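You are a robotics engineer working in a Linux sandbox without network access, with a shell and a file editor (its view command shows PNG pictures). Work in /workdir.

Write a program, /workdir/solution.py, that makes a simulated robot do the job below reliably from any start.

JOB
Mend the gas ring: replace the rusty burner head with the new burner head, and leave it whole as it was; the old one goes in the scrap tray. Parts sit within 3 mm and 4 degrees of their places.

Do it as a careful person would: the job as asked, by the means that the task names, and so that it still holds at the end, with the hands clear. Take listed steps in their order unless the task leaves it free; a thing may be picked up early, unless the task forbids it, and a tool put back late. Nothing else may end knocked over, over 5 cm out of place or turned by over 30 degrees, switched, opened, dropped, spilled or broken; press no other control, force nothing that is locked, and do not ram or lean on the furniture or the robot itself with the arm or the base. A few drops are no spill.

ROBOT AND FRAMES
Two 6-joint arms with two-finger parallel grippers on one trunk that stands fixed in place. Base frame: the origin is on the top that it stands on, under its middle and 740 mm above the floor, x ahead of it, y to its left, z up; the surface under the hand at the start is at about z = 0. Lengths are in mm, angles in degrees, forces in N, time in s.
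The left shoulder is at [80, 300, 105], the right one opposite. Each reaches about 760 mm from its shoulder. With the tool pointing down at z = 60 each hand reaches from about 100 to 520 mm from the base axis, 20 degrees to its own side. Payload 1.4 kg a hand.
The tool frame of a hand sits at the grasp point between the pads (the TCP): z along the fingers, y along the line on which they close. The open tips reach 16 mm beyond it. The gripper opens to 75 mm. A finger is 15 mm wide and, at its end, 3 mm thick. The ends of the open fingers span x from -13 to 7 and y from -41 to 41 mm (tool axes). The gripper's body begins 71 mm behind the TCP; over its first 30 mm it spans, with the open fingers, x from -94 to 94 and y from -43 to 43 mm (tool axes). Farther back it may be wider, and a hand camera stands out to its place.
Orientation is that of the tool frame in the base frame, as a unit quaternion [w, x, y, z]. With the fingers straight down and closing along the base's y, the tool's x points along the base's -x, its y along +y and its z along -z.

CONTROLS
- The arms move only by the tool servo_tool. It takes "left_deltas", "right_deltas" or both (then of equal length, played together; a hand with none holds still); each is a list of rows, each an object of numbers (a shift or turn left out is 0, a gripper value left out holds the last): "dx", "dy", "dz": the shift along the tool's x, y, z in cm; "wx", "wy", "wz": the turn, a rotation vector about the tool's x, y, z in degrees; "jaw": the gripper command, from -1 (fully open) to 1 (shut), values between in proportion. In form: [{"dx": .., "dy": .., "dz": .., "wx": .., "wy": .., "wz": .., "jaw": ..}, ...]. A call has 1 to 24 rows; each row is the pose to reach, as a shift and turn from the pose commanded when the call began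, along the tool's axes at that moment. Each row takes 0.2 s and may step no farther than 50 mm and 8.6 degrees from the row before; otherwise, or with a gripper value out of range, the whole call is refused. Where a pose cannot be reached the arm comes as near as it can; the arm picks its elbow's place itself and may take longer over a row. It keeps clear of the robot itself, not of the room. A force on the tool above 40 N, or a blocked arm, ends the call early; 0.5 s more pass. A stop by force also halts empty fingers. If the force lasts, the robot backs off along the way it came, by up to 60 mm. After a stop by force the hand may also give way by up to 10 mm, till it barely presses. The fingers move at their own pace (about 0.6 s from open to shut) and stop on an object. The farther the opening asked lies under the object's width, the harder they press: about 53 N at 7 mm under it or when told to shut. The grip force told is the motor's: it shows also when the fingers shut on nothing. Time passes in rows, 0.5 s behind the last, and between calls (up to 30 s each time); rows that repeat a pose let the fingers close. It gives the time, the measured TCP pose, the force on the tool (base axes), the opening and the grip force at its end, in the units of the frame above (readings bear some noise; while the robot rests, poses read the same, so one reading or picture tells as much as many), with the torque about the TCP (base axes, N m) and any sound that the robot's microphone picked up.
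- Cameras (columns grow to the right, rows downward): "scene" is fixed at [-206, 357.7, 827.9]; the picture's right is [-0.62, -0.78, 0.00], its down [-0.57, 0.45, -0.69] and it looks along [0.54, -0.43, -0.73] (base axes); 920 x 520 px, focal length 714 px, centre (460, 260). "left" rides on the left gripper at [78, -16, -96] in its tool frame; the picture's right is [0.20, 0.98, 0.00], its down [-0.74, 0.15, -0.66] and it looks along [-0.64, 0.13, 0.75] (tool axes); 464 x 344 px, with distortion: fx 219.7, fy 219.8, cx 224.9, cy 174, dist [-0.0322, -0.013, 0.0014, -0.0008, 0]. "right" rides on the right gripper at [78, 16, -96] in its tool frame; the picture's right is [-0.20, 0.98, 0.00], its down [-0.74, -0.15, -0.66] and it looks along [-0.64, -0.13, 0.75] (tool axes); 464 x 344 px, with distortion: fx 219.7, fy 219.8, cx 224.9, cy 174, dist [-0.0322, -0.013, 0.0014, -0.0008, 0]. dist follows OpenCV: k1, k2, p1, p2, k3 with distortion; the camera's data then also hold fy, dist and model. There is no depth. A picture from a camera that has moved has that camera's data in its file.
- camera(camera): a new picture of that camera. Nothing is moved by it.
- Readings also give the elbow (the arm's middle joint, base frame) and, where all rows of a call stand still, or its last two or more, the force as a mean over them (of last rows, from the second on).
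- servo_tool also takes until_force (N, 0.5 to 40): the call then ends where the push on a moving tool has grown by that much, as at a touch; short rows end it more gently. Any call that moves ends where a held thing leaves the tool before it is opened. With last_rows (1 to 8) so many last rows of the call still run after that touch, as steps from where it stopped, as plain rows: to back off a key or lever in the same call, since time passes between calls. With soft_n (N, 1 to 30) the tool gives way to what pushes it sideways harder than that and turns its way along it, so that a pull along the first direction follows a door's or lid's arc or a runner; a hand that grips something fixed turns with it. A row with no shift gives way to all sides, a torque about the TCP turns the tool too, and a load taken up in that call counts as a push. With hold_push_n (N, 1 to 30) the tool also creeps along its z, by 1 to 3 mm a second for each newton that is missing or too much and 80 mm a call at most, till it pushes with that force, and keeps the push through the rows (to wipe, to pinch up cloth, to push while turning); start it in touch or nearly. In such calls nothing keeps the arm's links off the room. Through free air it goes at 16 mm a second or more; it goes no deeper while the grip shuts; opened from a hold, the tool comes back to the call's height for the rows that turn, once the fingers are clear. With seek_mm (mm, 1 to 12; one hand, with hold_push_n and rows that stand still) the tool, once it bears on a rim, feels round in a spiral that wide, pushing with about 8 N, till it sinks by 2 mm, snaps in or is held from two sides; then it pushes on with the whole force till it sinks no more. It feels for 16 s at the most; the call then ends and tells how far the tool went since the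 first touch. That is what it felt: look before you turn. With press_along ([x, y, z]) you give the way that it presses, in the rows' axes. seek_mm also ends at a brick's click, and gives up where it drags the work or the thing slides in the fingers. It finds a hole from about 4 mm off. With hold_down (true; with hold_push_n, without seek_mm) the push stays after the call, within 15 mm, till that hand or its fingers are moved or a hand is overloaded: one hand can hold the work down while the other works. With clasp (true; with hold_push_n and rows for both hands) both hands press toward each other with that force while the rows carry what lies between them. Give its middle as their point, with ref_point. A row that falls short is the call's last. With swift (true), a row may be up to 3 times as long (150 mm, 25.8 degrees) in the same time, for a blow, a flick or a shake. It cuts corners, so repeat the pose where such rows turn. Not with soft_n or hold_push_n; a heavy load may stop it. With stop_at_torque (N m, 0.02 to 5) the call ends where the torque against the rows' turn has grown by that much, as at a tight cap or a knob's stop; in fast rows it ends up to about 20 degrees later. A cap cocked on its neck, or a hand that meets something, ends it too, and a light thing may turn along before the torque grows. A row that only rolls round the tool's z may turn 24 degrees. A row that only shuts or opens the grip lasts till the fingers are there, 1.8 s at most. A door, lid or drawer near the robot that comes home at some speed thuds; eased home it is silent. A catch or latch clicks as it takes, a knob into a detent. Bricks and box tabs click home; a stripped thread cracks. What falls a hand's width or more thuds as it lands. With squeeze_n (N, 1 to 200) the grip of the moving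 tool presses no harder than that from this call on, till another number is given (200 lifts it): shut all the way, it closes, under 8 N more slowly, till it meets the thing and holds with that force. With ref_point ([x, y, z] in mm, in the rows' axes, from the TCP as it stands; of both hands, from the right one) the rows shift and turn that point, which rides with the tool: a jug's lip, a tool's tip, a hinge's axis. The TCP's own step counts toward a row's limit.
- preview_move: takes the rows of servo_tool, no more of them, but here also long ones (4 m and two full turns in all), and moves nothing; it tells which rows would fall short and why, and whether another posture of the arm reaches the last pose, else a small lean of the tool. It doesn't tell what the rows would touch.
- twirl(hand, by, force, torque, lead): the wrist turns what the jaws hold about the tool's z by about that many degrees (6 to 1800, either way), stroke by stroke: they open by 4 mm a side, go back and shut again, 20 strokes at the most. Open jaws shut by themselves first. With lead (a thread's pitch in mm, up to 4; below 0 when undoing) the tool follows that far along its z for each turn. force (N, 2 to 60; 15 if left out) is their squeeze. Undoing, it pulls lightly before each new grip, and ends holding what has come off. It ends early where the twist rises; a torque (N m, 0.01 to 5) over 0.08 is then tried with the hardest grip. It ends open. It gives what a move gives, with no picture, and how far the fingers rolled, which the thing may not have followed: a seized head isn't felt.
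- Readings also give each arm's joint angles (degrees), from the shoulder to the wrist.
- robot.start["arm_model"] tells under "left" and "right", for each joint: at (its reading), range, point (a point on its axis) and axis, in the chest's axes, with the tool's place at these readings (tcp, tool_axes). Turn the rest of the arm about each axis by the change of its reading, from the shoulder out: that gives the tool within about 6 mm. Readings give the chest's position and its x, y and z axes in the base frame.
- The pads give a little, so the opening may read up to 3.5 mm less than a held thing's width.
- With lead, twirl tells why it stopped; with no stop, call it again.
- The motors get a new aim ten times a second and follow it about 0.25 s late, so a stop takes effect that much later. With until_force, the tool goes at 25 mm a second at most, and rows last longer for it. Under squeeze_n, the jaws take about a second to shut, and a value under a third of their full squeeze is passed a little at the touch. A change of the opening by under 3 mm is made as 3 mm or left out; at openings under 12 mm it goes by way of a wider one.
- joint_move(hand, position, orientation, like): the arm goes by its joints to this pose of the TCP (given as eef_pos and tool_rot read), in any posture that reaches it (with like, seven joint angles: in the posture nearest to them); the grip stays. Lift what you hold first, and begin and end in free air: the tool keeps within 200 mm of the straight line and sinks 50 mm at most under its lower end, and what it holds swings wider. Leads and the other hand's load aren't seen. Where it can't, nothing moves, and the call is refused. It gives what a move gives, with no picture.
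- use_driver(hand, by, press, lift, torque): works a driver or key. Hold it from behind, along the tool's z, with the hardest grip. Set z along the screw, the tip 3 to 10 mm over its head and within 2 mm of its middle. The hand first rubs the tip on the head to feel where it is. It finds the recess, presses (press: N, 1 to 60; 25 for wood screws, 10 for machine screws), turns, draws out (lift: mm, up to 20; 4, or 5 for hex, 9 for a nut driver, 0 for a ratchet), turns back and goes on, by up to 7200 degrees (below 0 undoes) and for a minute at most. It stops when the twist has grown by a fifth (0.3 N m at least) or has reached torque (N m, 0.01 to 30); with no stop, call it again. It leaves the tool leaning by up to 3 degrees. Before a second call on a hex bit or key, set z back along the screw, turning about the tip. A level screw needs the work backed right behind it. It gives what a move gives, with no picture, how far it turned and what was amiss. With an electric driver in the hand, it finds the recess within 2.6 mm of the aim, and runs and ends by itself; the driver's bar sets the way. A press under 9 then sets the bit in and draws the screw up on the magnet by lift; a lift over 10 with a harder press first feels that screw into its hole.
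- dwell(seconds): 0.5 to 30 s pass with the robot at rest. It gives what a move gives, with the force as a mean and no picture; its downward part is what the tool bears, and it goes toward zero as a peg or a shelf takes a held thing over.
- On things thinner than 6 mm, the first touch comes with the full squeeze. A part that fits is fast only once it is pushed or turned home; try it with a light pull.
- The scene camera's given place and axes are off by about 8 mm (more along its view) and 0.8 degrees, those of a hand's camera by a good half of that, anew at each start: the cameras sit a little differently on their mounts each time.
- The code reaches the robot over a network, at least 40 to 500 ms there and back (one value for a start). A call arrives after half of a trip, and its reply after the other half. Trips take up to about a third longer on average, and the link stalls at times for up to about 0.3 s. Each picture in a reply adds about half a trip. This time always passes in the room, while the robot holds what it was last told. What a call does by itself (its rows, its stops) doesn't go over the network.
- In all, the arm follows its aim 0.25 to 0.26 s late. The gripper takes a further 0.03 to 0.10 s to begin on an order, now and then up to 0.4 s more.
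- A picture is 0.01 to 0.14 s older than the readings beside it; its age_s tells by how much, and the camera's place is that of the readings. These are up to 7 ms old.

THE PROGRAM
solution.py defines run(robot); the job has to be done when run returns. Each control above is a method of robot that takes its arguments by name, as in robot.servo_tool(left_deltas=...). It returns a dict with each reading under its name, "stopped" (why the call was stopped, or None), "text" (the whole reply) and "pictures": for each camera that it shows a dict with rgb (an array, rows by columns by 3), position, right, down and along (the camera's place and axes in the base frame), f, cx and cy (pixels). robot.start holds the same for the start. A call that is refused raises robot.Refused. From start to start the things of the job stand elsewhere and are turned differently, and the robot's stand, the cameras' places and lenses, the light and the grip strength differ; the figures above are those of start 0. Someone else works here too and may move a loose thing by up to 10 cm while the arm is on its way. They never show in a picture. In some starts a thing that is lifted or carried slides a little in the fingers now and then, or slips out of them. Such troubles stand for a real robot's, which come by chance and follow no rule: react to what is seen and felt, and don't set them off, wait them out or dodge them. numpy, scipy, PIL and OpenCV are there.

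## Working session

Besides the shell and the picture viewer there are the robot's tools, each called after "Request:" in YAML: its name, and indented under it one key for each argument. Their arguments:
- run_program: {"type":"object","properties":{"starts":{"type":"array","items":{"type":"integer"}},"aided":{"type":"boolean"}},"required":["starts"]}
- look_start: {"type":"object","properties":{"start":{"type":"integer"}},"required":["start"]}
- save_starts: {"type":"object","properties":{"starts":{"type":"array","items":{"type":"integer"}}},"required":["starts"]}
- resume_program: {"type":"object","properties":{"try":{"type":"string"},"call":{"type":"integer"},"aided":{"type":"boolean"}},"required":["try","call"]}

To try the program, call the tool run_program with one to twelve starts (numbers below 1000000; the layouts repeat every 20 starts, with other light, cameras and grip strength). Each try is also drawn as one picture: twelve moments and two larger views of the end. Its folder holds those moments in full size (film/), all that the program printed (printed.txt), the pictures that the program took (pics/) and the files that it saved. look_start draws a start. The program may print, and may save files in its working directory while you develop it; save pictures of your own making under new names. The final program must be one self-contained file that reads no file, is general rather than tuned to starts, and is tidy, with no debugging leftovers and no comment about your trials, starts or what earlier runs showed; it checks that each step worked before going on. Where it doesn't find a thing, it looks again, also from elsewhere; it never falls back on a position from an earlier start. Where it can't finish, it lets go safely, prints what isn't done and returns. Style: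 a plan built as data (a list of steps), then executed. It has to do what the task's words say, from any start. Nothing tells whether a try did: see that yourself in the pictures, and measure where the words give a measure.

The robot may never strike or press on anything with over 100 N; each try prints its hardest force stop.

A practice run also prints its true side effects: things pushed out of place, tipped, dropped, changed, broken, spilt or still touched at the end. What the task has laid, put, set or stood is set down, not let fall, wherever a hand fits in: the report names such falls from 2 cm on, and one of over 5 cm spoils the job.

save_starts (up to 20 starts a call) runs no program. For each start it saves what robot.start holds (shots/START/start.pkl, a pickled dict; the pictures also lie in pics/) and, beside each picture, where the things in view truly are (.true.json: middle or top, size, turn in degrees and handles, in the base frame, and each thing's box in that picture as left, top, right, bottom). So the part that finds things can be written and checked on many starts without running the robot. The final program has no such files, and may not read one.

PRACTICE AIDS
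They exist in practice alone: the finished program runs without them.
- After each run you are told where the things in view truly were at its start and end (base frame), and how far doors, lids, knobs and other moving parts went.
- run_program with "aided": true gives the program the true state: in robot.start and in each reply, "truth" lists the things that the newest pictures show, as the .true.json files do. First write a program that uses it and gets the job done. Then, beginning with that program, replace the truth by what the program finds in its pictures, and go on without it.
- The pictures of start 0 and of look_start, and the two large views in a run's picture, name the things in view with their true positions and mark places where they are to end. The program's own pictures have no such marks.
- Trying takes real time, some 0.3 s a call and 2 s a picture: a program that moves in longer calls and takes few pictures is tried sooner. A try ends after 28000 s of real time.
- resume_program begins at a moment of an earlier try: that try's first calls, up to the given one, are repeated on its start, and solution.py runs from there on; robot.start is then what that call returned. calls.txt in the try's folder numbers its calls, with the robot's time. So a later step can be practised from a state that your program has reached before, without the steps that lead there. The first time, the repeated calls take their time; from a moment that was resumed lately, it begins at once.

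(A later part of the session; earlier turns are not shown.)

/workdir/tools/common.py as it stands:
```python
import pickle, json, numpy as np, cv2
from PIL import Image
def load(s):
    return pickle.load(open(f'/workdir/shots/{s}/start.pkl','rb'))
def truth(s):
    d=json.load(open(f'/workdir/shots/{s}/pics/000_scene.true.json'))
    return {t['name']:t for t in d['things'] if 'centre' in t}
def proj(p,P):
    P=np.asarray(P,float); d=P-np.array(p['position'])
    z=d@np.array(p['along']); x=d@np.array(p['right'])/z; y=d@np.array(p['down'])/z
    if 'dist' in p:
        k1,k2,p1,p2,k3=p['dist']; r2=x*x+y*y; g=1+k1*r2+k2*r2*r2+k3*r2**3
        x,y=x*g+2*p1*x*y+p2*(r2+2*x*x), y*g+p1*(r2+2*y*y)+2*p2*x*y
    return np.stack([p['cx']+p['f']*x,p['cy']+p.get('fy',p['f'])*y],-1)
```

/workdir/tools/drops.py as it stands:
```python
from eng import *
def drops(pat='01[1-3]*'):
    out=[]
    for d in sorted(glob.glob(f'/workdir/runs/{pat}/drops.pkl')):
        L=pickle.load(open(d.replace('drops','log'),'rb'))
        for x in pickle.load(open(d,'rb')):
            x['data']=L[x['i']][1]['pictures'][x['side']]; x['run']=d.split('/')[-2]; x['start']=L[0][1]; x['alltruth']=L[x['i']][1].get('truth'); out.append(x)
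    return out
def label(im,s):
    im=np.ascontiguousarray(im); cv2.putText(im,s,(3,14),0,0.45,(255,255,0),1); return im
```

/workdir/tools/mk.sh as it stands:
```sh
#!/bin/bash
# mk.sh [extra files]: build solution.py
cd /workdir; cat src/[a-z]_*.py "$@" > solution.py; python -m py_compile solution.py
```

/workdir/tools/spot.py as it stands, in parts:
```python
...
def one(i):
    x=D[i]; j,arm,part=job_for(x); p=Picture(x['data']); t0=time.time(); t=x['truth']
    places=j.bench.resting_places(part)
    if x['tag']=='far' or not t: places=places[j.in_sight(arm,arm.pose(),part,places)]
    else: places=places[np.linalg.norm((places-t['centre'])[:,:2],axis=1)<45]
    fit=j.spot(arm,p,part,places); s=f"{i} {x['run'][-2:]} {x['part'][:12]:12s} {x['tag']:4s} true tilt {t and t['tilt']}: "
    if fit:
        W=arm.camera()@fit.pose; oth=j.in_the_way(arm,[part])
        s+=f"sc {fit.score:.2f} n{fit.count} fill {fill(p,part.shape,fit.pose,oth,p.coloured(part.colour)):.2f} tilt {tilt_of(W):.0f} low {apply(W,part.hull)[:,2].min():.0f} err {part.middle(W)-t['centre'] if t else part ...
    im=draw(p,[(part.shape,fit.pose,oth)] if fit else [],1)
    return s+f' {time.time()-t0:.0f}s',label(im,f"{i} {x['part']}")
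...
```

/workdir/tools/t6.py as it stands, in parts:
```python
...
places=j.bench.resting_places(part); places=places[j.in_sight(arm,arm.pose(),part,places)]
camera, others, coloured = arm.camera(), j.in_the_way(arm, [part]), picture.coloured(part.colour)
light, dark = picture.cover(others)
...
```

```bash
        for member in self.members(thing):
            member.pose, member.doubt = pose if member is thing else pose @ member.seat, doubt

    def shift_doubtful(self, shift):
        """Take the offset of the scene camera out of what only that camera has seen."""
        for thing in self.standing():
            if thing.doubt:
                self.note(thing, shifted(thing.pose, shift), 20)

    def unseat(self, part):
        self.stack = [other for other in self.stack if other is not part]

    def lose(self, part, pose):
        """Note that a part lies somewhere round where it had this pose."""
        self.unseat(part)
        part.pose = stood(pose, self.floor(pose[None, :3, 3], 0, [part])[0])
        part.doubt, part.lost = 40, True

    def judge(self, part, camera, seen):
        """Note a part as a camera has seen it: on its seat, standing on the table, or fallen."""
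        self.unseat(part)
        pose = camera @ seen
        miss = inverse(self.target(part, self.stove)) @ pose
        askew = wrap(yaw_of(miss), part.period) if part.period else 0
        slant = max(4.5, 160 / part.radius)
        seated = np.abs([np.hypot(*miss[:2, 3]) / 4.5, miss[2, 3] / 4.5, tilt_of(miss) / slant, askew / 3]).max() < 1
        on_table = abs(pose[2, 3]) < 12 and self.room(pose[None, :3, 3], [part])[0] > 0
        standing = on_table and tilt_of(pose) < slant + 1.5
        part.fallen, part.lost = not (seated or standing), False
        if seated:
            self.stack = sorted([*self.stack, part], key=lambda member: member.seat[2, 3] + member.height)
            self.note(self.stove, self.stove.pose)
        else:
            self.note(part, stood(pose) if standing else self.footing(part, camera, seen)[0])

    def is_at(self, part, place):
        """Whether a part is on the gas ring, in the tray or (None) standing on the table."""
        if place is self.tray:
            middle = apply(inverse(place.pose), part.middle(part.pose))
            return np.abs(middle[:2]).max() < 50 and middle[2] < 42
        return part in self.stack if place else not (part in self.stack or part.fallen)

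    def bar(self, point, radius):
        self.barred.append(Thing("unknown", None, [disc(radius, 0)], pose=frame(point)))

    def target(self, part, place):
        """The pose that a part is to have on the gas ring or in the tray."""
        return place.pose @ (part.seat if place is self.stove else frame(UP * TRAY_FLOOR))

    # -- room

    @staticmethod
    def distances(things, points, hollow=False):
        """For the table, then each box of these things: the horizontal distance of the points from it, and its top."""
        flat = points[..., 0] + 1j * points[..., 1]
        spans, tops = [np.full(flat.shape, 1e3)], [0.0]
        for thing in things:
            for box in thing.boxes:
                local = (flat - complex(*thing.pose[:2, 3])) * complex(*toward(-yaw_of(thing.pose) - box.yaw)[:2])
                x = abs(local.real - box.x) - box.half_x + box.rounding
                y = abs(local.imag - box.y) - box.half_y + box.rounding
                span = np.hypot(x.clip(0), y.clip(0)) + np.maximum(x, y).clip(None, 0) - box.rounding
                spans.append((np.maximum(span, -span - box.wall) if hollow else span) - thing.doubt)
                tops.append(apply(thing.pose, thing.hull)[:, 2].max() if thing.fallen else thing.pose[2, 3] + box.top)
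        return np.array(spans), np.reshape(tops, (-1, *[1] * flat.ndim))

    def clearance(self, points, skip):
        """How far a set of points, or each of several, is from the nearest thing."""
        spans, tops = self.distances(self.standing(skip) + self.fixtures, points, hollow=True)
        return np.maximum(spans, points[..., 2] - tops).min((0, -1))

    def lift(self, points, skip, margin=15.0):
        """How far points have to rise to pass over everything."""
        spans, tops = self.distances([*self.standing(skip), self.mast], points)
        spans[0] = 0
        return float(np.where(spans < margin + 5, tops + margin - points[:, 2], 0).max().clip(0))

    def room(self, points, skip):
        """How far points on the table are from the nearest thing."""
        return self.distances(self.standing(skip) + self.fixtures + self.barred, points)[0].min(0)

    def floor(self, points, within, skip):
        """The height of the highest thing that is within a horizontal distance of the points."""
        spans, tops = self.distances(self.standing(skip), points, hollow=True)
        return np.where(spans < within, tops, 0).max(0)

    def may_rest(self, part, middles, bottoms):
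        """Whether a part with its middle and its lowest point there would lie on something, and not inside it."""
        borne = (bottoms < self.floor(middles, part.radius, [part]) + 13) & (bottoms > -13)
        outside = middles[:, 2] > self.floor(middles, -8, [part]) - 20
        return borne & outside & (self.distances(self.fixtures, middles)[0].min(0) > 0)

    def footing(self, thing, camera, seen):
        """The pose of a thing that a camera has seen, set on what bears it, and how far (base axes) that may be off."""
        pose = camera @ seen
        if not thing.fallen:
            return stood(pose, thing.pose[2, 3]), [100, 100, 1e-3, 1e-3, 1e-3, 100]
        points, sight = apply(pose, thing.hull), unit(thing.middle(pose) - camera[:3, 3])
        gap = (points[:, 2] - self.floor(points, -3, [thing])).min()
        if abs(gap) > 9 or sight[2] > -0.5:
            return pose, [100] * 6
        return shifted(pose, sight * gap / -sight[2]), [100, 100, 2, 100, 100, 100]

    def resting_places(self, part):
        """Where the middle of a fallen part may be."""
        points = np.vstack([grid(np.arange(-40, 700, 10), np.arange(-600, 601, 10), floor + part.height / 2)
                            for floor in (0, 60, 90)])
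        return points[self.may_rest(part, points, points[:, 2] - part.height / 2)]
E
cat > src/g_plan.py <<'E'


# ---------------------------------------------------------------- choosing arms, grips and places

LEANS = (0, 8, 16, 24)
YAWS = np.arange(-80, 81, 20)
SPINS = list(range(0, 360, 10))
# How a fallen part may be laid: its tilt as it is let go and as it comes to rest, and the cost of what is left to do.
SETTINGS = ((0, 0, 0), (15, 0, 3), (90, 90, 16), (100, 90, 19), (180, 180, 50))


@dataclass
class Leg:
    """One carry by one arm."""
    cost: float
    arm: Arm = None
    grip: np.ndarray = None      # the tool's pose in the part's frame
    place: Thing = None          # where the part goes; None for the table
    target: np.ndarray = None    # the part's pose there


def cheapest(legs):
    return min(legs, key=lambda leg: leg.cost, default=Leg(np.inf))


class Planner:
    """Chooses the arm, the grip and the place for each carry."""

    def __init__(self, bench, arms):
        self.bench, self.arms = bench, arms

    def turn_for(self, arm, part, grip, pose, place, turns=None, reluctance=0):
        """Turn a grip about the axis of a pose so that the hand has room and reach; returns (cost, turn).

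        It is turned by one of these turns, else freely; reluctance is the cost of turning it at all.
        """
        hand = hand_points(part.opening)
        angles = np.array(turns or [*(YAWS - arm.askew(pose @ grip)), *[0] * bool(reluctance)])
        spins = turn(np.outer(angles, UP)).transpose(0, 2, 1)
        points, leans = apply(pose, apply(grip, hand) @ spins), grip[:3, 2] @ spins @ pose[2, :3]
        over_table = np.all(points[..., 2] > 0.13 * (17 - hand[:, 2]).clip(0, 100), 1) & (leans < -toward(61)[0])
        if not over_table.any():
            return np.inf, frame()
        clearance = self.bench.clearance(points[over_table], [part, *self.bench.members(place)])
        angles, clearance = angles[over_table][clearance > 1], clearance[clearance > 1]
        askew = np.abs([arm.askew(pose @ upright(0, angle) @ grip) for angle in angles])
        costs = (25 - clearance).clip(0) / 6 + (6 - clearance).clip(0) + askew / 60 + reluctance * (angles != 0)
        best = np.inf, 0
        for cost, angle in sorted(zip(costs[askew < 120], angles[askew < 120]))[:5]:
            turned = pose @ upright(0, angle)
            if cost < best[0] and (strain := arm.strain(turned @ grip)) < np.inf:
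                points = np.vstack([apply(turned @ grip, hand), apply(turned, part.hull)])
                raised = shifted(turned @ grip, UP * max(35, self.bench.lift(points, [part])))
                strain = max(strain, arm.strain(arm.within_reach(raised) if part.fallen else raised))
                best = min(best, (cost + strain, angle))
        return best[0], upright(0, best[1])

    @staticmethod
    def grips(part):
        """The grips for a part as it is, each as (cost, grip, turns that it may be given)."""
        if part.fallen:
            depths = ((0, part.tips.fallen, 0), (0, part.tips.seated + 3, 3),
                      (180, part.tips.upside_down, 0), (180, part.tips.upside_down - 4, 3))
            return [(cost + (lean / 40) ** 2, part.grip(site, side + lean, tips), part.turns or SPINS)
                    for site in part.sites for side, tips, cost in depths for lean in range(-50, 61, 10)]
        grips = [(part.grip(site, lean, part.tips.seated), part.turns) for site in part.sites for lean in LEANS]
        if part.taken is not None:
            grips.append((part.taken, [0]))
        return [(((173 - tilt_of(grip)) / part.leeway) ** 2, grip, turns) for grip, turns in grips]

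    def takes(self, arm, part, pose, place):
        """The ways in which an arm can take a part from a pose, as legs that lead nowhere yet."""
        legs = []
        for strain, grip, turns in self.grips(part):
            cost, turned = self.turn_for(arm, part, grip, pose, place, turns)
            legs.append(Leg(cost + strain, arm, turned @ grip))
        return sorted((leg for leg in legs if leg.cost < np.inf), key=lambda leg: leg.cost)

    def lead(self, takes, part, place, pose):
        """The best of these takes for setting the part down at a pose; on the gas ring, rather turned as it was."""
        turns, reluctance = SPINS if part.fallen else None, 0
        if place is self.bench.stove:
            turns, reluctance = part.turns, 6 if part.period else 2 * (part.taken is not None)
        best = Leg(np.inf)
        for take in takes:
            if take.cost < best.cost:
                cost, turned = self.turn_for(take.arm, part, take.grip, pose, place, turns, reluctance)
                best = cheapest([best, Leg(take.cost + cost, take.arm, take.grip, place, pose @ turned)])
        return best

    def lay(self, takes, part, spot):
        """The best leg that leaves a fallen part at a spot: upright, or so that the next leg can turn it further."""
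        best, bearing = Leg(np.inf), takes[0].arm.bearing(spot[:3, 3])
        for tilt, resting, rest in SETTINGS:
            for side in (90, -90) if tilt % 180 else (0,):    # across the arm's way, the hand can lean either way
                if takes[0].cost + rest < best.cost:
                    let_go, at_rest = (spot @ upright(0, bearing + side) @ part.lying(turn([0, angle, 0]))
                                       for angle in (tilt, resting))
                    leg = self.lead(takes, part, None, let_go)
                    leg.cost += rest + (self.sequel(part, at_rest) if resting and leg.cost + rest < best.cost else 0)
                    best = cheapest([best, leg])
        return best

    def sequel(self, part, pose):
        """The cost of taking a part from a pose with a hand that leans far enough to turn it by a quarter."""
        leans, tips = ((140, 220), part.tips.upside_down) if tilt_of(pose) > 135 else ((-50, 50), part.tips.fallen)
        return min(16, *(self.turn_for(arm, part, part.grip(site, lean, tips), pose, None, part.turns or SPINS)[0]
                         for arm in self.arms for site in part.sites for lean in leans))

    def spots(self, part, users):
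        """Free places on the table for these arms, the best first, each with its cost."""
        points = grid(np.arange(100, 560, 12), np.arange(-SIDE, SIDE, 12))
        room = self.bench.room(points, [part]) - part.radius
        cost = np.where(room > 18, (50 + 60 * part.fallen - room).clip(0) / 16, np.inf)
        cost += np.linalg.norm(points - part.pose[:3, 3], axis=1) / 250
        cost += (np.abs(points[:, 1]) + 110 - SIDE).clip(0) / 30
        for arm in self.arms:
            reach = np.linalg.norm(points - arm.base, axis=1)
            if arm in users:
                cost += np.where((reach > 215) & (reach < 530), ((reach - 320) / 130) ** 2, np.inf)
            else:
                cost += (600 - reach).clip(0) / (280 if part.fallen else 70)
        while cost.min() < np.inf:
            best = cost.argmin()
            yield cost[best], frame(points[best])
            cost[np.linalg.norm(points - points[best], axis=1) < 30 + 15 * part.fallen] = np.inf

    def to_table(self, takes, part, place=None):
        """A leg to a free place; with a place to go on to, one where the other arm can take over."""
        best = Leg(np.inf)
        if not takes:
            return best
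        users = [arm for arm in self.arms if place or arm is takes[0].arm]
        for cost, spot in islice(self.spots(part, users), 30):
            if cost + takes[0].cost + 1 > best.cost:
                break
            leg = self.lay(takes, part, spot) if part.fallen else self.lead(takes, part, None, spot)
            for arm in users:
                if arm is not takes[0].arm and leg.cost + cost < best.cost:
                    onward = self.takes(arm, part, spot, None)
                    cost += self.lead(onward, part, place, self.bench.target(part, place)).cost
            leg.cost += cost
            best = cheapest([best, leg])
        return best

    def best_leg(self, part, place, takes):
        """The carry that starts a part on its way to a place (None: the table), given each arm's takes."""
        leg, place = Leg(np.inf), None if part.fallen else place
        if place:
            leg = cheapest(self.lead(ways, part, place, self.bench.target(part, place)) for ways in takes)
        if leg.cost > 5:
            leg = cheapest([leg] + [self.to_table(ways, part, place) for ways in takes])
        if leg.cost == np.inf and place:
            leg = cheapest(self.to_table(ways, part) for ways in takes)
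        if leg.cost == np.inf:
            raise Failure(f"no hand has the room and reach to move the {part.name}")
        return leg

    def all_takes(self, part, arms):
        place = self.bench.stove if part in self.bench.stack else None
        return [self.takes(arm, part, part.pose, place) for arm in arms]

    def next_leg(self, part, place, arms):
        """The carry by one of these arms for a part that is still to be picked up."""
        return self.best_leg(part, place, self.all_takes(part, arms))

    def onward(self, arm, place):
        """The carry for what an arm holds, as it holds it."""
        return self.best_leg(arm.load, place, [[Leg(0.0, arm, inverse(arm.held))]])

    def blocker(self, part):
        """The neighbour that has to make room first, if no hand can get at a part."""
        bench = self.bench
        if part in bench.stack or any(self.all_takes(part, self.arms)):
            return None
        gaps = {other: bench.distances([other], apply(part.pose, part.hull))[0].min() for other in bench.parts
                if other is not part and other not in bench.stack[:-1] and not bench.is_at(other, bench.tray)}
        return min((other for other in gaps if gaps[other] < 45), key=gaps.get, default=None)
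E
cat > src/h_sight.py <<'E'


# ---------------------------------------------------------------- getting about and seeing

# Resting postures of an arm as (bearing, reach); each hides other places from the cameras.
POSTURES = ((20, 250), (-25, 260), (-50, 230), (0, 330))
# Ways to hold a camera over a point: the hand's lean, how far beyond the point it stands, and the cost.
STANCES = ((12, -25, 0), (0, 10, 0.6), (0, 45, 1.2))


class Lookout:
    """The robot as it moves over the bench and looks at what is there."""

    def __init__(self, robot):
        self.robot, self.readings = robot, dict(robot.start)
        self.arms = [Arm(robot, side, self.readings) for side in ("left", "right")]
        self.bench = Bench([arm.base for arm in self.arms])

    # -- getting about

    def passable(self, arm, pose):
        """A pose, moved off the arm's own foot and raised till the hand is over everything."""
        bulk = arm.bulk()
        nearest = np.linalg.norm((apply(pose, bulk) - arm.base)[:, :2], axis=1).min()
        pose = shifted(pose, toward(arm.bearing(pose[:3, 3])) * max(0, FOOT + 12 - nearest))
        return shifted(pose, UP * self.bench.lift(apply(pose, bulk), [arm.load]))

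    def route(self, arm, start, goal):
        """Poses that lead round the arm's foot from over one pose to over another, each as low as is safe."""
        first, last = (wrap(hand_angles(pose) - [arm.bearing(pose[:3, 3]), 0, 0]) for pose in (start, goal))
        start, goal = start[:3, 3], goal[:3, 3]
        inner = min(240, apart(start, arm.base), apart(goal, arm.base))
        for share in np.linspace(0, 1, int(max(apart(start, goal) / 18, np.linalg.norm(last - first) / 5)) + 2):
            point = start + share * (goal - start)
            bearing = arm.bearing(point)
            point += toward(bearing) * max(0, inner - apart(point, arm.base))
            angles = first + share * (last - first) + [bearing, 0, 0]
            yield self.passable(arm, frame([*point[:2], 0], hand_down(*angles)))

    def go(self, arm, goal):
        """Take the hand over everything to a pose, or to as near above it as is safe."""
        start = arm.pose()
        path = list(self.route(arm, start, goal))
        # One arch over all that is in the way, with no dips and no steep flanks.
        heights, steps = np.array([pose[2, 3] for pose in path]), np.arange(len(path))
        heights = np.maximum(heights, np.maximum(np.r_[heights[1:], 0], np.r_[0, heights[:-1]]))
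        heights[-1] = max(heights[-1], goal[2, 3])
        heights[0] = max(heights[0], min(start[2, 3], heights.max()))
        heights = np.minimum(np.maximum.accumulate(heights), np.maximum.accumulate(heights[::-1])[::-1])
        heights = (heights - 14 * np.abs(steps[:, None] - steps)).max(1)
        path = [arm.within_reach(frame([*pose[:2, 3], height], pose[:3, :3])) for pose, height in zip(path, heights)]
        for _ in range(3):
            if arm.pose()[2, 3] < path[0][2, 3] - 5:
                arm.move(path[0], pace=12)
        arm.move(*path[1:])
        if np.abs(nudge_of(inverse(arm.pose()) @ path[-1]) / [30, 30, 30, 12, 12, 12]).max() > 1:
            raise Failure(f"the {arm.side} hand did not get where it was to go")

    def rest(self, arm, posture=POSTURES[0]):
        """Take a hand up and out of the way."""
        bearing, reach = posture[0] * np.sign(arm.base[1]), posture[1]
        goal = frame(arm.base + reach * toward(bearing) + 185 * UP, hand_down(bearing, 16))
        if apart(arm.pose()[:3, 3], goal[:3, 3]) > 30:
            self.go(arm, goal)

    def make_way(self, arm):
        for other in self.arms:
            if other is not arm:
                self.rest(other)

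    def view(self, thing, points, height, arm=None, unlike=None):
        """Bring an open hand to where its camera has a free view of points on a thing; returns that arm.

        unlike: the place of a camera whose view of them it is to differ from.
        """
        centre, options = points.mean(0), []
        arm = arm or min(self.arms, key=lambda arm: apart(arm.base, centre))
        self.make_way(arm)
        if arm.read("finger_gap") < 65:
            arm.jaws(75)
        for askew, (lean, beyond, cost) in product((0, 45, -45, 85, -85), STANCES):
            yaw = arm.bearing(centre) + askew
            point = centre + beyond * toward(yaw) + height * UP
            point -= toward(arm.bearing(point)) * max(0, apart(point, arm.base) - 480)
            goal = arm.within_reach(self.passable(arm, frame(point, hand_down(yaw, lean))))
            cost += abs(askew) / 70 + np.linalg.norm(goal[:3, 3] - point) / 50 + max(0, 150 - apart(point, (0, 0))) / 10
            cost += 20 * (arm.strain(goal) == np.inf) + 20 * (self.bench.clearance(apply(goal, arm.bulk()), []) < -2)
            if unlike is not None:
                sight = unit((goal @ arm.mount)[:3, 3] - centre)
                cost += max(0, 5 - 8 * np.linalg.norm(unit(unlike - centre) - sight))
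            options.append((cost - 8 * self.in_sight(arm, goal, thing, points).mean(), goal))
        for _, goal in sorted(options, key=lambda option: option[0])[:4]:
            with suppress(Failure):
                self.go(arm, goal)
                return arm
        raise Failure(f"the {arm.side} hand got to no view of the {thing.name}")

    # -- seeing

    def in_the_way(self, arm, thing=None, pose=None):
        """What may hide a thing from a hand's camera, as (shape, pose) in its frame; pose is the hand's."""
        pose = arm.pose() if pose is None else pose
        eye, skip = inverse(pose @ arm.mount), self.bench.members(thing)
        others = [(other.shape, eye @ other.pose) for other in self.bench.standing([arm.load, *skip])
                  if self.bench.distances([other], pose[None, :3, 3])[0].min() < 200 and not other.lost]
        if arm.load and arm.load not in skip:
            others.append((arm.load.shape, inverse(arm.mount) @ arm.held))
        return others + [arm.hand_in_view()]

    def in_sight(self, arm, pose, thing, points):
        """Which points on a thing a hand's camera would see well with the hand at this pose."""
        points = apply(inverse(pose @ arm.mount), points)
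        seen = (points[:, 2] > 20) & (np.linalg.norm(points, axis=1) < 380)
        seen &= arm.lens.contains(arm.lens.project(points), 8)
        seen[seen] = ~hidden_by(self.in_the_way(arm, thing, pose), points[seen])
        return seen

    def get_bearings(self):
        """Find how the cameras sit on the hands, and where the things stand."""
        for arm in self.arms:
            picture, postures = arm.lens, list(POSTURES)
            while not arm.calibrate(picture):
                if not postures:
                    raise Failure(f"the {arm.side} camera does not show the fingers")
                self.rest(arm, postures.pop(0))
                picture = arm.snap()
        self.survey([thing for thing in self.bench.things.values() if thing not in self.bench.stack])
        stove = self.bench.stove
        self.look_at(self.view(stove, stove.pose[:3, 3] + circle(40, 12, 100), 65), stove)

    def overviews(self):
        """Pictures of the table, each with the arm that took it, if any; between them the arms change posture."""
        for posture in (None, *POSTURES):
            arms = self.arms if posture else []
            for arm in arms:
                self.rest(arm, posture)
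            yield Picture(self.robot.camera(camera="scene")["pictures"]["scene"]), None
            for arm in arms:
                yield arm.snap(), arm

    def survey(self, things):
        """Find standing things anywhere on the table."""
        scores = dict.fromkeys(things, CHANCE)
        for picture, arm in self.overviews():
            for thing in things:
                if scores[thing] < SURE:
                    scores[thing] = self.find_anywhere(thing, picture, arm, scores[thing])
            if min(scores.values()) >= SURE:
                return
        for thing in things:
            if scores[thing] <= CHANCE:
                raise Failure(f"the {thing.name} was not found")

    def find_anywhere(self, thing, picture, arm, to_beat):
        """Look for a standing thing all over the table; returns the best score that it has had."""
        bench, camera = self.bench, arm.camera() if arm else picture.told
        others = [(other.shape, inverse(camera) @ other.pose) for other in bench.standing(bench.members(thing))]
        if arm:
            others.append(arm.hand_in_view())
        # The leaflet stands at the back and faces the robot.
        nearest, yaws = (400, np.arange(-114, -65, 6)) if thing is bench.leaflet else (110, None)
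        places, shape = grid(np.arange(nearest, 701, 120), np.arange(-480, 481, 120)), bench.shape_of(thing)
        fit = seek(picture, camera, shape, thing.period, places, 60, thing.spread(10, 4, 1.5, 6), others, yaws)
        if fit.score <= to_beat or fit.count < max(45, len(shape.edges) / 16):
            return to_beat
        bench.note(thing, stood(camera @ fit.pose), 45)
        return fit.score

    def fit_near(self, arm, picture, thing, pose, reach, spread):
        """The fit of a thing that should have about this pose; spread is (aside, up, tilt)."""
        return hunt(picture, self.bench.shape_of(thing), [inverse(arm.camera()) @ pose], reach,
                    thing.spread(*spread, 4), self.in_the_way(arm, thing))

    def recognise(self, arm, picture, thing):
        """Look for a thing round its last place, and correct the arm by it; returns whether it is there."""
        camera, spread = arm.camera(), (8, 8, 6) if thing.fallen else (10, 6, 2.5)
        fits = [self.fit_near(arm, picture, thing, thing.pose, 16, spread)]
        if not fits[0].holds(camera, CLEAR):
            steps = np.diag([0, 0, 8, 4, 4, 0])[2:5]
            poses = [thing.pose @ nudge(step) for step in (*steps, *-steps)]
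            fits += [self.fit_near(arm, picture, thing, pose, 26, spread) for pose in poses]
        if not thing.fallen and (thing.doubt or not any(fit.holds(camera, CLEAR) for fit in fits)):
            span = np.arange(-100, 101, 50)
            places, shape = thing.pose[:3, 3] + grid(span, span), self.bench.shape_of(thing)
            fits.append(seek(picture, camera, shape, thing.period, places, 26,
                             thing.spread(*spread, 5), self.in_the_way(arm, thing)))
        fit = max(fits, key=lambda fit: fit.merit(FOUND))
        if fit.holds(camera):
            self.bench.note(thing, arm.learn(fit, *self.bench.footing(thing, camera, fit.pose)))
        return fit.holds(camera)

    def measure_load(self, arm, picture):
        """See how the part sits in the fingers now."""
        part = arm.load
        if not arm.has_load():
            raise Failure(f"the {part.name} has left the fingers")
        before = inverse(arm.mount) @ arm.held
        unmoved = refine(picture, part.shape, before, [0.01] * 6, self.in_the_way(arm, part), windows=(1.5,))
        fit = self.fit_near(arm, picture, part, arm.pose() @ arm.held, 9, (3, 2, min(part.radius / 12, 4)))
        if fit.score > max(FOUND, unmoved.score + 0.1):
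            arm.held = arm.mount @ fit.pose

    def look_at(self, arm, thing):
        """Find a thing from where the hand is, else from farther off; returns how far it was off."""
        before, doubt, start = thing.pose, thing.doubt, arm.pose()
        axes = turn(UP * arm.bearing(start[:3, 3]))
        steps_back = () if thing in self.bench.parts else ((-30, 0, 50), (-90, 60, 70), (-90, -60, 70))
        for step in (None, *steps_back):
            if step:
                self.go(arm, shifted(start, axes @ step))
            picture = arm.snap()
            if arm.load:
                self.measure_load(arm, picture)
            if self.recognise(arm, picture, thing):
                shift = thing.pose[:3, 3] - before[:3, 3]
                if doubt > 30 and thing is self.bench.stove:
                    self.bench.shift_doubtful(shift)
                return float(np.linalg.norm(shift))
        if thing in self.bench.parts:
            self.bench.lose(thing, thing.pose)
        else:
            self.survey([thing])
        raise Failure(f"the {thing.name} was not where it had been")

    def is_bare(self, arm, picture, point, radius):
        """Whether the table shows no edges round a point."""
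        span = np.arange(-radius, radius + 1, 2.0)
        points = grid(span, span)
        points = apply(inverse(arm.camera()), points[np.linalg.norm(points, axis=1) < radius] + [*point[:2], 0])
        pixels = np.round(picture.project(points)).astype(int)
        covered = picture.cover(self.in_the_way(arm)).min(0) < 400
        covered = cv2.dilate(covered.astype(np.uint8), np.ones((17, 17), np.uint8))
        column, row = pixels[picture.contains(pixels)].T
        slopes = np.linalg.norm(picture.slopes(2)[row, column], axis=2)[covered[row, column] == 0]
        return np.sum((slopes > [0.17, 0.16, 0.06, 0.06, 0.06]).any(1)) < 12

    # -- finding what has fallen

    def either_way_up(self, arm, picture, part, fit):
        """A part's fit, or that of the part turned over if that is the better one."""
        flipped = arm.camera() @ fit.pose @ frame(UP * (part.height + 2), turn([180, 0, 0]))
        return max(fit, self.fit_near(arm, picture, part, flipped, 6, (8, 8, 12)), key=lambda fit: fit.merit(FOUND))

    def spot(self, arm, picture, part, places, fits=()):
        """The fit of a part that lies anyhow with its middle near one of these places, or as in these fits; or None."""
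        camera, others, coloured = arm.camera(), self.in_the_way(arm, part), picture.coloured(part.colour)
        light, dark = picture.cover(others)
        weights = coloured * np.select([dark < light, light < np.inf], [0.3, 0.6], 1)    # known things count less
        lying, fits = [part.lying(rotation) for rotation in part.attitudes()], list(fits)
        reach, spread = 8 + part.radius / 3, part.spread(8, 8, 12, 6)
        nearest = np.linalg.norm(places - part.middle(part.pose), axis=1).argsort()[:1]
        for place in places[[*nearest, *patches(picture, weights, apply(inverse(camera), places), part.radius, 7)]]:
            sight, floor = place - camera[:3, 3], place[2] - part.height / 2
            middles = [place + sight * (floor + part.middle(pose)[2] - place[2]) / min(sight[2], -20) for pose in lying]
            poses = [inverse(camera) @ shifted(pose, [*middle[:2], floor]) for pose, middle in zip(lying, middles)]
            fit = hunt(picture, part.shape, poses, reach, spread, others, keep=12)
            fits.append(self.either_way_up(arm, picture, part, fit))
        for rank, fit in enumerate(sorted(fits, key=Fit.merit, reverse=True)):
            if rank < 2:
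                fit = self.either_way_up(arm, picture, part, polish(picture, part.shape, fit, spread, others))
            pose = camera @ fit.pose
            if (fit.score > FOUND and fit.count >= ENOUGH
                    and fit.score + fill(picture, part.shape, fit.pose, others, coloured) > 1.3
                    and self.bench.may_rest(part, part.middle(pose)[None], apply(pose, part.hull)[:, 2].min())[0]):
                return fit
        return None

    def search(self, part):
        """Look for a lost part, first where it is likeliest; what seems to be it is looked at again from close by."""
        places = self.bench.resting_places(part)
        chance = (np.linalg.norm((places - part.pose[:3, 3])[:, :2], axis=1) + 60) ** -3
        chance[np.min([np.linalg.norm(places - arm.base, axis=1) for arm in self.arms], 0) > 620] = 0
        for height in (110, 110, 70, 140) * 6:
            likeliest = places[chance.argmax()]
            arm = self.view(part, likeliest + circle(part.radius, 12), height)
            seen = self.in_sight(arm, arm.pose(), part, places)
            fit = self.spot(arm, arm.snap(), part, places[seen])
            if fit and self.confirm(part, arm.camera(), fit, places):
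                return
            chance[seen | (np.linalg.norm(places - likeliest, axis=1) < 40)] *= 0.02
        raise Failure(f"the {part.name} was not found")

    def confirm(self, part, camera, fit, places):
        """Whether a part is where a camera seemed to see it; it is noted once two views agree on how it lies."""
        for _ in range(4):
            pose, stove = camera @ fit.pose, self.bench.stove
            middle = part.middle(pose)
            arm = self.view(part, apply(pose, part.hull), 25 + part.radius, unlike=camera[:3, 3])
            picture = arm.snap()
            if apart(middle, stove.pose[:3, 3]) < 170:
                self.recognise(arm, picture, stove)
            camera, same = arm.camera(), self.fit_near(arm, picture, part, pose, 16, (10, 10, 3))
            fit = self.spot(arm, picture, part, places[np.linalg.norm((places - middle)[:, :2], axis=1) < 45], [same])
            guesses = [same] if fit else []
            if apart(middle, stove.pose[:3, 3]) < 25:
                guesses.insert(0, self.fit_near(arm, picture, part, self.bench.target(part, stove), 8, (4, 2, 2)))
            for guess in guesses:
                if guess.holds(camera) and not (fit and 0.88 * fit.merit() > guess.merit()):
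                    self.bench.judge(part, camera, guess.pose)
                    return True
            if not fit:
                break
        return False
E
cd tools; python - <<'E'
from ed import *
sub('src/d_fit.py','''FOUND = 0.45    # score of a fit from which a thing counts as seen where it is expected
''','''CHANCE = 0.3    # score that a fit may have with nothing there
FOUND = 0.45    # from which a thing counts as seen where it is expected
''')
sub('src/d_fit.py','def merit(self, par=0.3):','def merit(self, par=CHANCE):')
sub('src/e_arm.py','''    # -- kinematics
''','''    def bulk(self):
        """Points round the hand and its load, in the tool's frame."""
        points = hand_points(self.read("finger_gap"))
        return np.vstack([points, apply(self.held, self.load.hull)]) if self.load else points

    # -- kinematics
''')
# move hand_points next to the hand's shape
s=open('/workdir/src/f_bench.py').read(); i=s.index('@cache'); j=s.index('class Bench:'); blk=s[i:j]
open('/workdir/src/f_bench.py','w').write(s[:i]+s[j:])
open('/workdir/src/c_parts.py','a').write('\n\n'+blk.rstrip()+'\n')
sub('src/i_job.py','''class Job(Lookout):
''','''class Job(Lookout):
    """The robot as it picks the parts up and sets them down."""

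''')
sub('src/i_job.py','self.bench.bar(frame(middle), part.radius)','self.bench.bar(middle, part.radius)')
sub('src/i_job.py','self.bench.bar(frame(part.middle(target)), part.radius)','self.bench.bar(part.middle(target), part.radius)')
sub('src/i_job.py','''            return len(visible_edges(arm.lens, tray.shape, seen, self.in_the_way(arm, [tray], pose))) - 3 * arm.strain(pose)

        self.go(arm, max((arm.within_reach(self.passable(arm, self.holding(arm, target, height) @ frame([back, aside, 0])))
                          for height, back, aside in product((50, 90), (0, 35, 70), (0, -50, 50))), key=showing))
''','''            edges = visible_edges(arm.lens, tray.shape, seen, self.in_the_way(arm, tray, pose))
            return len(edges) - 3 * arm.strain(pose)

        poses = [self.holding(arm, target, height) @ frame([back, aside, 0])
                 for height, back, aside in product((50, 90), (0, 35, 70), (0, -50, 50))]
        self.go(arm, max((arm.within_reach(self.passable(arm, pose)) for pose in poses), key=showing))
''')
sub('src/i_job.py','''        arm, part = leg.arm, leg.arm.load
        aim = {None: self.aim_at_table, self.bench.tray: self.aim_at_tray, self.bench.stove: self.aim_at_stove}[leg.place]
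        target = aim(arm, leg.target)
''','''        """Set a held part down where a leg ends, and see that it is there."""
        arm, part = leg.arm, leg.arm.load
        aims = {None: self.aim_at_table, self.bench.tray: self.aim_at_tray, self.bench.stove: self.aim_at_stove}
        target = aims[leg.place](arm, leg.target)
''')
E
cd ..; tools/mk.sh; awk 'length>120{print FILENAME":"FNR": "$0}' src/*.py; grep -n "in_the_way(.*\[" src/*.py; grep -n "in_the_way(.*\[" tools/*.py exp/{dbg,inj,flip,losetray}.py | cut -c1-60; grep -n "^# -----" -B3 solution.py | head -60
```

```text
src/h_sight.py:115:        seen[seen] = ~hidden_by(self.in_the_way(arm, thing, pose), points[seen])
tools/spot.py:24:        W=arm.camera()@fit.pose; oth=j.in_t
tools/t6.py:5:camera, others, coloured = arm.camera(), j.in_
tools/t_spot.py:7:    camera, others, coloured = arm.camera(
tools/t_spot1.py:7:    camera, others, coloured = arm.camera
18-from scipy.linalg import block_diag
19-from scipy.spatial.transform import Rotation
20-
21:# ---------------------------------------------------------------- geometry
--
110-    return np.c_[radius * np.cos(angle), radius * np.sin(angle), np.full(count, z)]
111-
112-
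113:# ---------------------------------------------------------------- shapes
--
227-    return whole
228-
229-
230:# ---------------------------------------------------------------- how the things are made
--
322-        points += [*np.linspace(tip, knee, 3), *np.linspace(knee, root, 6)[1:]]
323-    return np.vstack(points)
324-
325:# ---------------------------------------------------------------- fitting shapes to pictures
--
575-        share[np.linalg.norm(points - points[chosen[-1]], axis=1) < 0.5 * radius + 12] = 0
576-    return chosen
577-
578:# ---------------------------------------------------------------- the arms
--
790-        return placed(state)
791-
792-
793:# ---------------------------------------------------------------- what stands where
--
1031-        return points[self.may_rest(part, points, points[:, 2] - part.height / 2)]
1032-
1033-
1034:# ---------------------------------------------------------------- choosing arms, grips and places
--
1209-        return min((other for other in gaps if gaps[other] < 45), key=gaps.get, default=None)
1210-
1211-
1212:# ---------------------------------------------------------------- getting about and seeing
--
1512-        return False
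1513-
1514-
1515:# ---------------------------------------------------------------- handling the parts
--
1725-        self.rest(arm)
1726-
1727-
1728:# ---------------------------------------------------------------- the plan
```

```bash
cd /workdir; for f in d_fit e_arm; do sed -i '1i\\' src/$f.py; done; sed -i 's/in_the_way(arm,\[part\])/in_the_way(arm,part)/; s/in_the_way(arm, \[part\])/in_the_way(arm, part)/' tools/*.py; tools/mk.sh; cd tools; export OMP_NUM_THREADS=1 OPENBLAS_NUM_THREADS=1; timeout 500 python spot.py > /tmp/spot_all3.txt; diff <(sed 's/ [0-9]*s$//' /tmp/spot_all2.txt) <(sed 's/ [0-9]*s$//' /tmp/spot_all3.txt) | cut -c1-150; wc -l /tmp/spot_all3.txt; head -12 eng.py
```

```text
52 /tmp/spot_all3.txt
import sys,glob,pickle,json
sys.path.insert(0,'/workdir/tools')
from PIL import Image
for _f in sorted(glob.glob('/workdir/'+__import__('os').environ.get('SRC','src')+'/*.py')): exec(compile(open(_f).read(),_f,'exec'))
from common import load,truth
def draw(pic,items,sc=2,gam=0.65,crop=None):
    im=cv2.resize((255*(pic.rgb/255.)**gam).astype(np.uint8),None,fx=sc,fy=sc,interpolation=cv2.INTER_CUBIC)
    for shape,pose,others in items:
        e=visible_edges(pic,shape,pose,others)
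        if not len(e): continue
        px,n=edge_pixels(pic,e,pose); o,c=find_steps(pic,e,px,n,1.5)
        for u,oo,cc in zip(px,o,c):
```

```bash
cd /workdir/tools; export OMP_NUM_THREADS=1 OPENBLAS_NUM_THREADS=1; (SRC=old/v6 timeout 500 python simplan.py 0 20 > /tmp/sp_old.txt 2>&1 &) ; timeout 500 python simplan.py 0 20 > /tmp/sp_new.txt 2>&1; sleep 5; tail -22 /tmp/sp_new.txt | cut -c1-220; echo; diff <(sed 's/[0-9.]*s$//' /tmp/sp_old.txt) <(sed 's/[0-9.]*s$//' /tmp/sp_new.txt) | wc -l
```

```text
 0 |pan L8 2.1 -13/-3 (340,431) |bur L8 1.7 0/-0 (484,335) |fla L8 4.8 3/63 (520,443) |rus L8 1.9 0/-0 (292,-37) |rus R8 0.3 20/0 |new L8 0.0 0/0 |fla L8 1.7 64/4 |bur L8 0.0 -0/0 |pan L8 0.3 -3/-13 1s
 1 |pan L8 2.2 26/-5 (364,371) |bur L16 3.4 0/20 (448,251) |fla L8 3.5 -5/-7 (208,467) |rus R24 2.4 0/0 |new R16 2.5 -0/0 |fla L8 0.7 -8/-6 |bur L16 1.3 20/0 |pan L8 0.9 -5/26 1s
 2 |pan L8 1.9 -23/-4 (364,383) |bur L8 3.0 0/-40 (220,455) |fla L8 6.1 2/22 (520,383) |rus L8 1.5 0/-0 (136,-25) |rus R8 0.3 20/0 |new R8 1.5 0/20 (136,-25) |new L8 1.5 0/-67 |fla L8 1.7 23/2 |bur L8 1.0 -40/0 |pan L8 0
 3 |pan L8 1.9 -29/-5 (376,323) |bur L8 2.0 0/-20 (280,455) |fla L8 3.9 -2/-42 (496,455) |rus R16 1.3 -0/40 |new R16 0.7 -0/-0 |fla L8 0.8 -42/-2 |bur L8 0.3 -20/0 |pan L8 0.8 -5/-29 1s
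 4 |pan L8 3.2 -13/-2 (268,443) |bur L8 1.7 0/20 (424,407) |fla L8 4.2 -4/0 (376,-1) |rus L8 1.0 0/-0 (172,-1) |rus R8 0.0 -0/-0 |new L16 1.6 40/-0 |fla L8 0.0 -3/-7 |bur L8 0.3 20/0 |pan L8 0.4 -2/-13 1s
 5 |pan L8 1.9 -28/-5 (388,347) |bur L8 2.0 0/-20 (268,455) |fla L8 5.2 -2/-48 (184,479) |rus R24 2.4 0/-1 |new R24 2.4 -1/-0 |fla L8 0.8 -48/-2 |bur L8 0.3 -20/0 |pan L8 0.8 -5/-28 1s
 6 |pan L8 1.5 -14/-4 (364,395) |bur L8 2.9 0/-40 (220,455) |fla L8 6.7 -3/-68 (148,503) |rus R24 4.7 0/-0 |new L8 0.0 -0/0 |fla L8 1.1 -68/-3 |bur L8 0.7 -40/0 |pan L8 0.3 -4/-14 1s
 7 |pan L8 2.4 -42/-4 (376,395) |bur L8 2.9 0/-0 (448,251) |fla L8 3.2 -0/-46 (208,467) |rus R24 3.9 -0/-1 |new L24 2.4 0/-1 |fla L8 0.7 -14/32 |bur L8 1.4 0/0 |pan L8 1.2 -4/-42 1s
 8 |pan L8 2.9 -35/8 (316,335) |bur R16 1.8 0/-0 (352,-229) |fla R8 2.1 -19/0 (340,-349) |rus R16 1.6 0/-0 |new R8 1.2 60/-0 |fla R8 0.5 -0/-19 |bur R8 0.6 0/1 |pan L8 1.3 8/-35 1s
 9 |pan L8 1.6 -16/-5 (364,347) |bur L8 2.5 0/-20 (244,455) |fla L8 4.8 -3/-43 (508,455) |rus R16 1.6 0/-0 |new R16 2.0 20/-0 |fla L8 1.3 -59/-20 |bur L8 0.6 -20/0 |pan L8 0.5 -5/-16 1s
10 |pan L8 1.7 -10/-4 (376,371) |bur L16 3.0 0/-20 (232,455) |fla L16 6.7 -3/-23 (520,467) |rus L16 2.9 0/-0 (232,-109) |rus R8 0.0 0/0 |new L8 0.1 -0/-0 |fla L16 2.5 -23/-3 |bur L16 1.0 -19/1 |pan L8 0.6 -4/-10 2s
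11 |pan L8 2.2 -35/6 (388,371) |bur L8 2.5 -0/-20 (244,455) |fla L8 5.5 6/24 (520,287) |rus R24 2.4 0/0 |new L8 0.6 20/-0 |fla L8 1.5 24/6 |bur L8 0.6 -20/-0 |pan L8 1.0 6/-35 1s
12 |pan L8 3.9 40/-6 (400,443) |bur L8 2.3 0/-40 (232,455) |fla L8 4.6 1/-15 (220,23) |rus L8 2.5 0/-0 (124,-61) |rus R8 0.7 -0/40 |new L16 0.7 0/0 |fla L8 0.3 -2/14 |bur L8 0.8 -40/0 |pan L8 1.3 -6/40 1s
13 |pan L8 1.4 6/-4 (352,395) |bur L8 2.5 0/-0 (460,287) |fla L8 3.9 -5/-49 (196,467) |rus R24 3.0 0/-0 |new L16 1.1 0/-0 |fla L8 0.7 -49/-5 |bur L8 0.6 0/0 |pan L8 0.2 -4/6 1s
14 |pan L8 1.8 18/-4 (328,395) |bur L8 3.5 0/-20 (472,455) |fla L8 4.7 -5/-48 (184,479) |rus R24 2.4 0/-0 |new R24 3.7 80/-0 |fla L8 0.7 -48/-5 |bur L8 0.4 -20/0 |pan L8 0.5 -4/18 1s
15 |pan L8 7.8 74/1 (304,-1) |bur L8 1.8 0/-40 (388,455) |fla L8 2.6 -5/-7 (232,467) |rus L8 4.6 0/-0 (184,-121) |rus R8 0.3 -0/-20 |new L8 1.4 20/0 |fla L8 0.9 -7/-5 |bur L8 0.7 -40/0 |pan L8 2.8 1/74 1s
16 |pan L8 2.3 37/-4 (340,407) |bur L8 1.4 0/-0 (412,263) |fla L8 4.5 -6/-46 (184,479) |rus R24 2.4 0/-0 |new R24 2.4 -1/-0 |fla L8 0.8 -46/-7 |bur L8 0.3 0/0 |pan L8 1.0 -4/37 1s
17 |pan L8 2.0 -29/-4 (352,383) |bur L8 3.3 0/-0 (436,251) |fla L8 3.8 -2/-48 (196,467) |rus R24 2.7 0/-1 |new L16 0.7 -0/0 |fla L8 1.0 -48/-2 |bur L8 1.8 -0/0 |pan L8 0.8 -4/-29 1s
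18 |pan L8 1.4 -7/-7 (352,263) |bur L8 1.9 0/-0 (340,431) |fla L8 2.3 -4/-8 (232,455) |rus R8 0.1 0/-0 |new R8 0.1 0/0 |fla L8 0.1 -8/-4 |bur L8 0.1 -0/0 |pan L8 0.3 -7/-7 1s
19 |pan L8 2.0 -23/-3 (400,419) |bur L8 2.2 0/-20 (244,455) |fla L8 5.2 -3/-49 (160,491) |rus L8 1.7 0/-0 (304,-49) |rus R8 0.0 0/-0 |new L8 0.0 0/-0 |fla L8 0.8 -49/-3 |bur L8 0.6 -20/0 |pan L8 0.7 -3/-23 0s

0
```

```bash
cd /workdir; tools/mk.sh exp/dbg.py; cat tools/ev.sh
```

```text
#!/bin/bash
# ev.sh run : events
grep -E "^\[[0-9]+ t[0-9]+\] (pick|judge|lose|FAILURE|  !!|search|confirm|lower)" /workdir/runs/$1/log.txt | grep -vE "${2:-^$}" | sed -E 's/ => None//; s/ +/ /g; s/burner //g; s/\.0([],])/\1/g; s/; the commanded pose is now the measured one//; s/\(the readings are from after the stop\)//' | cut -c1-${W:-190}
```

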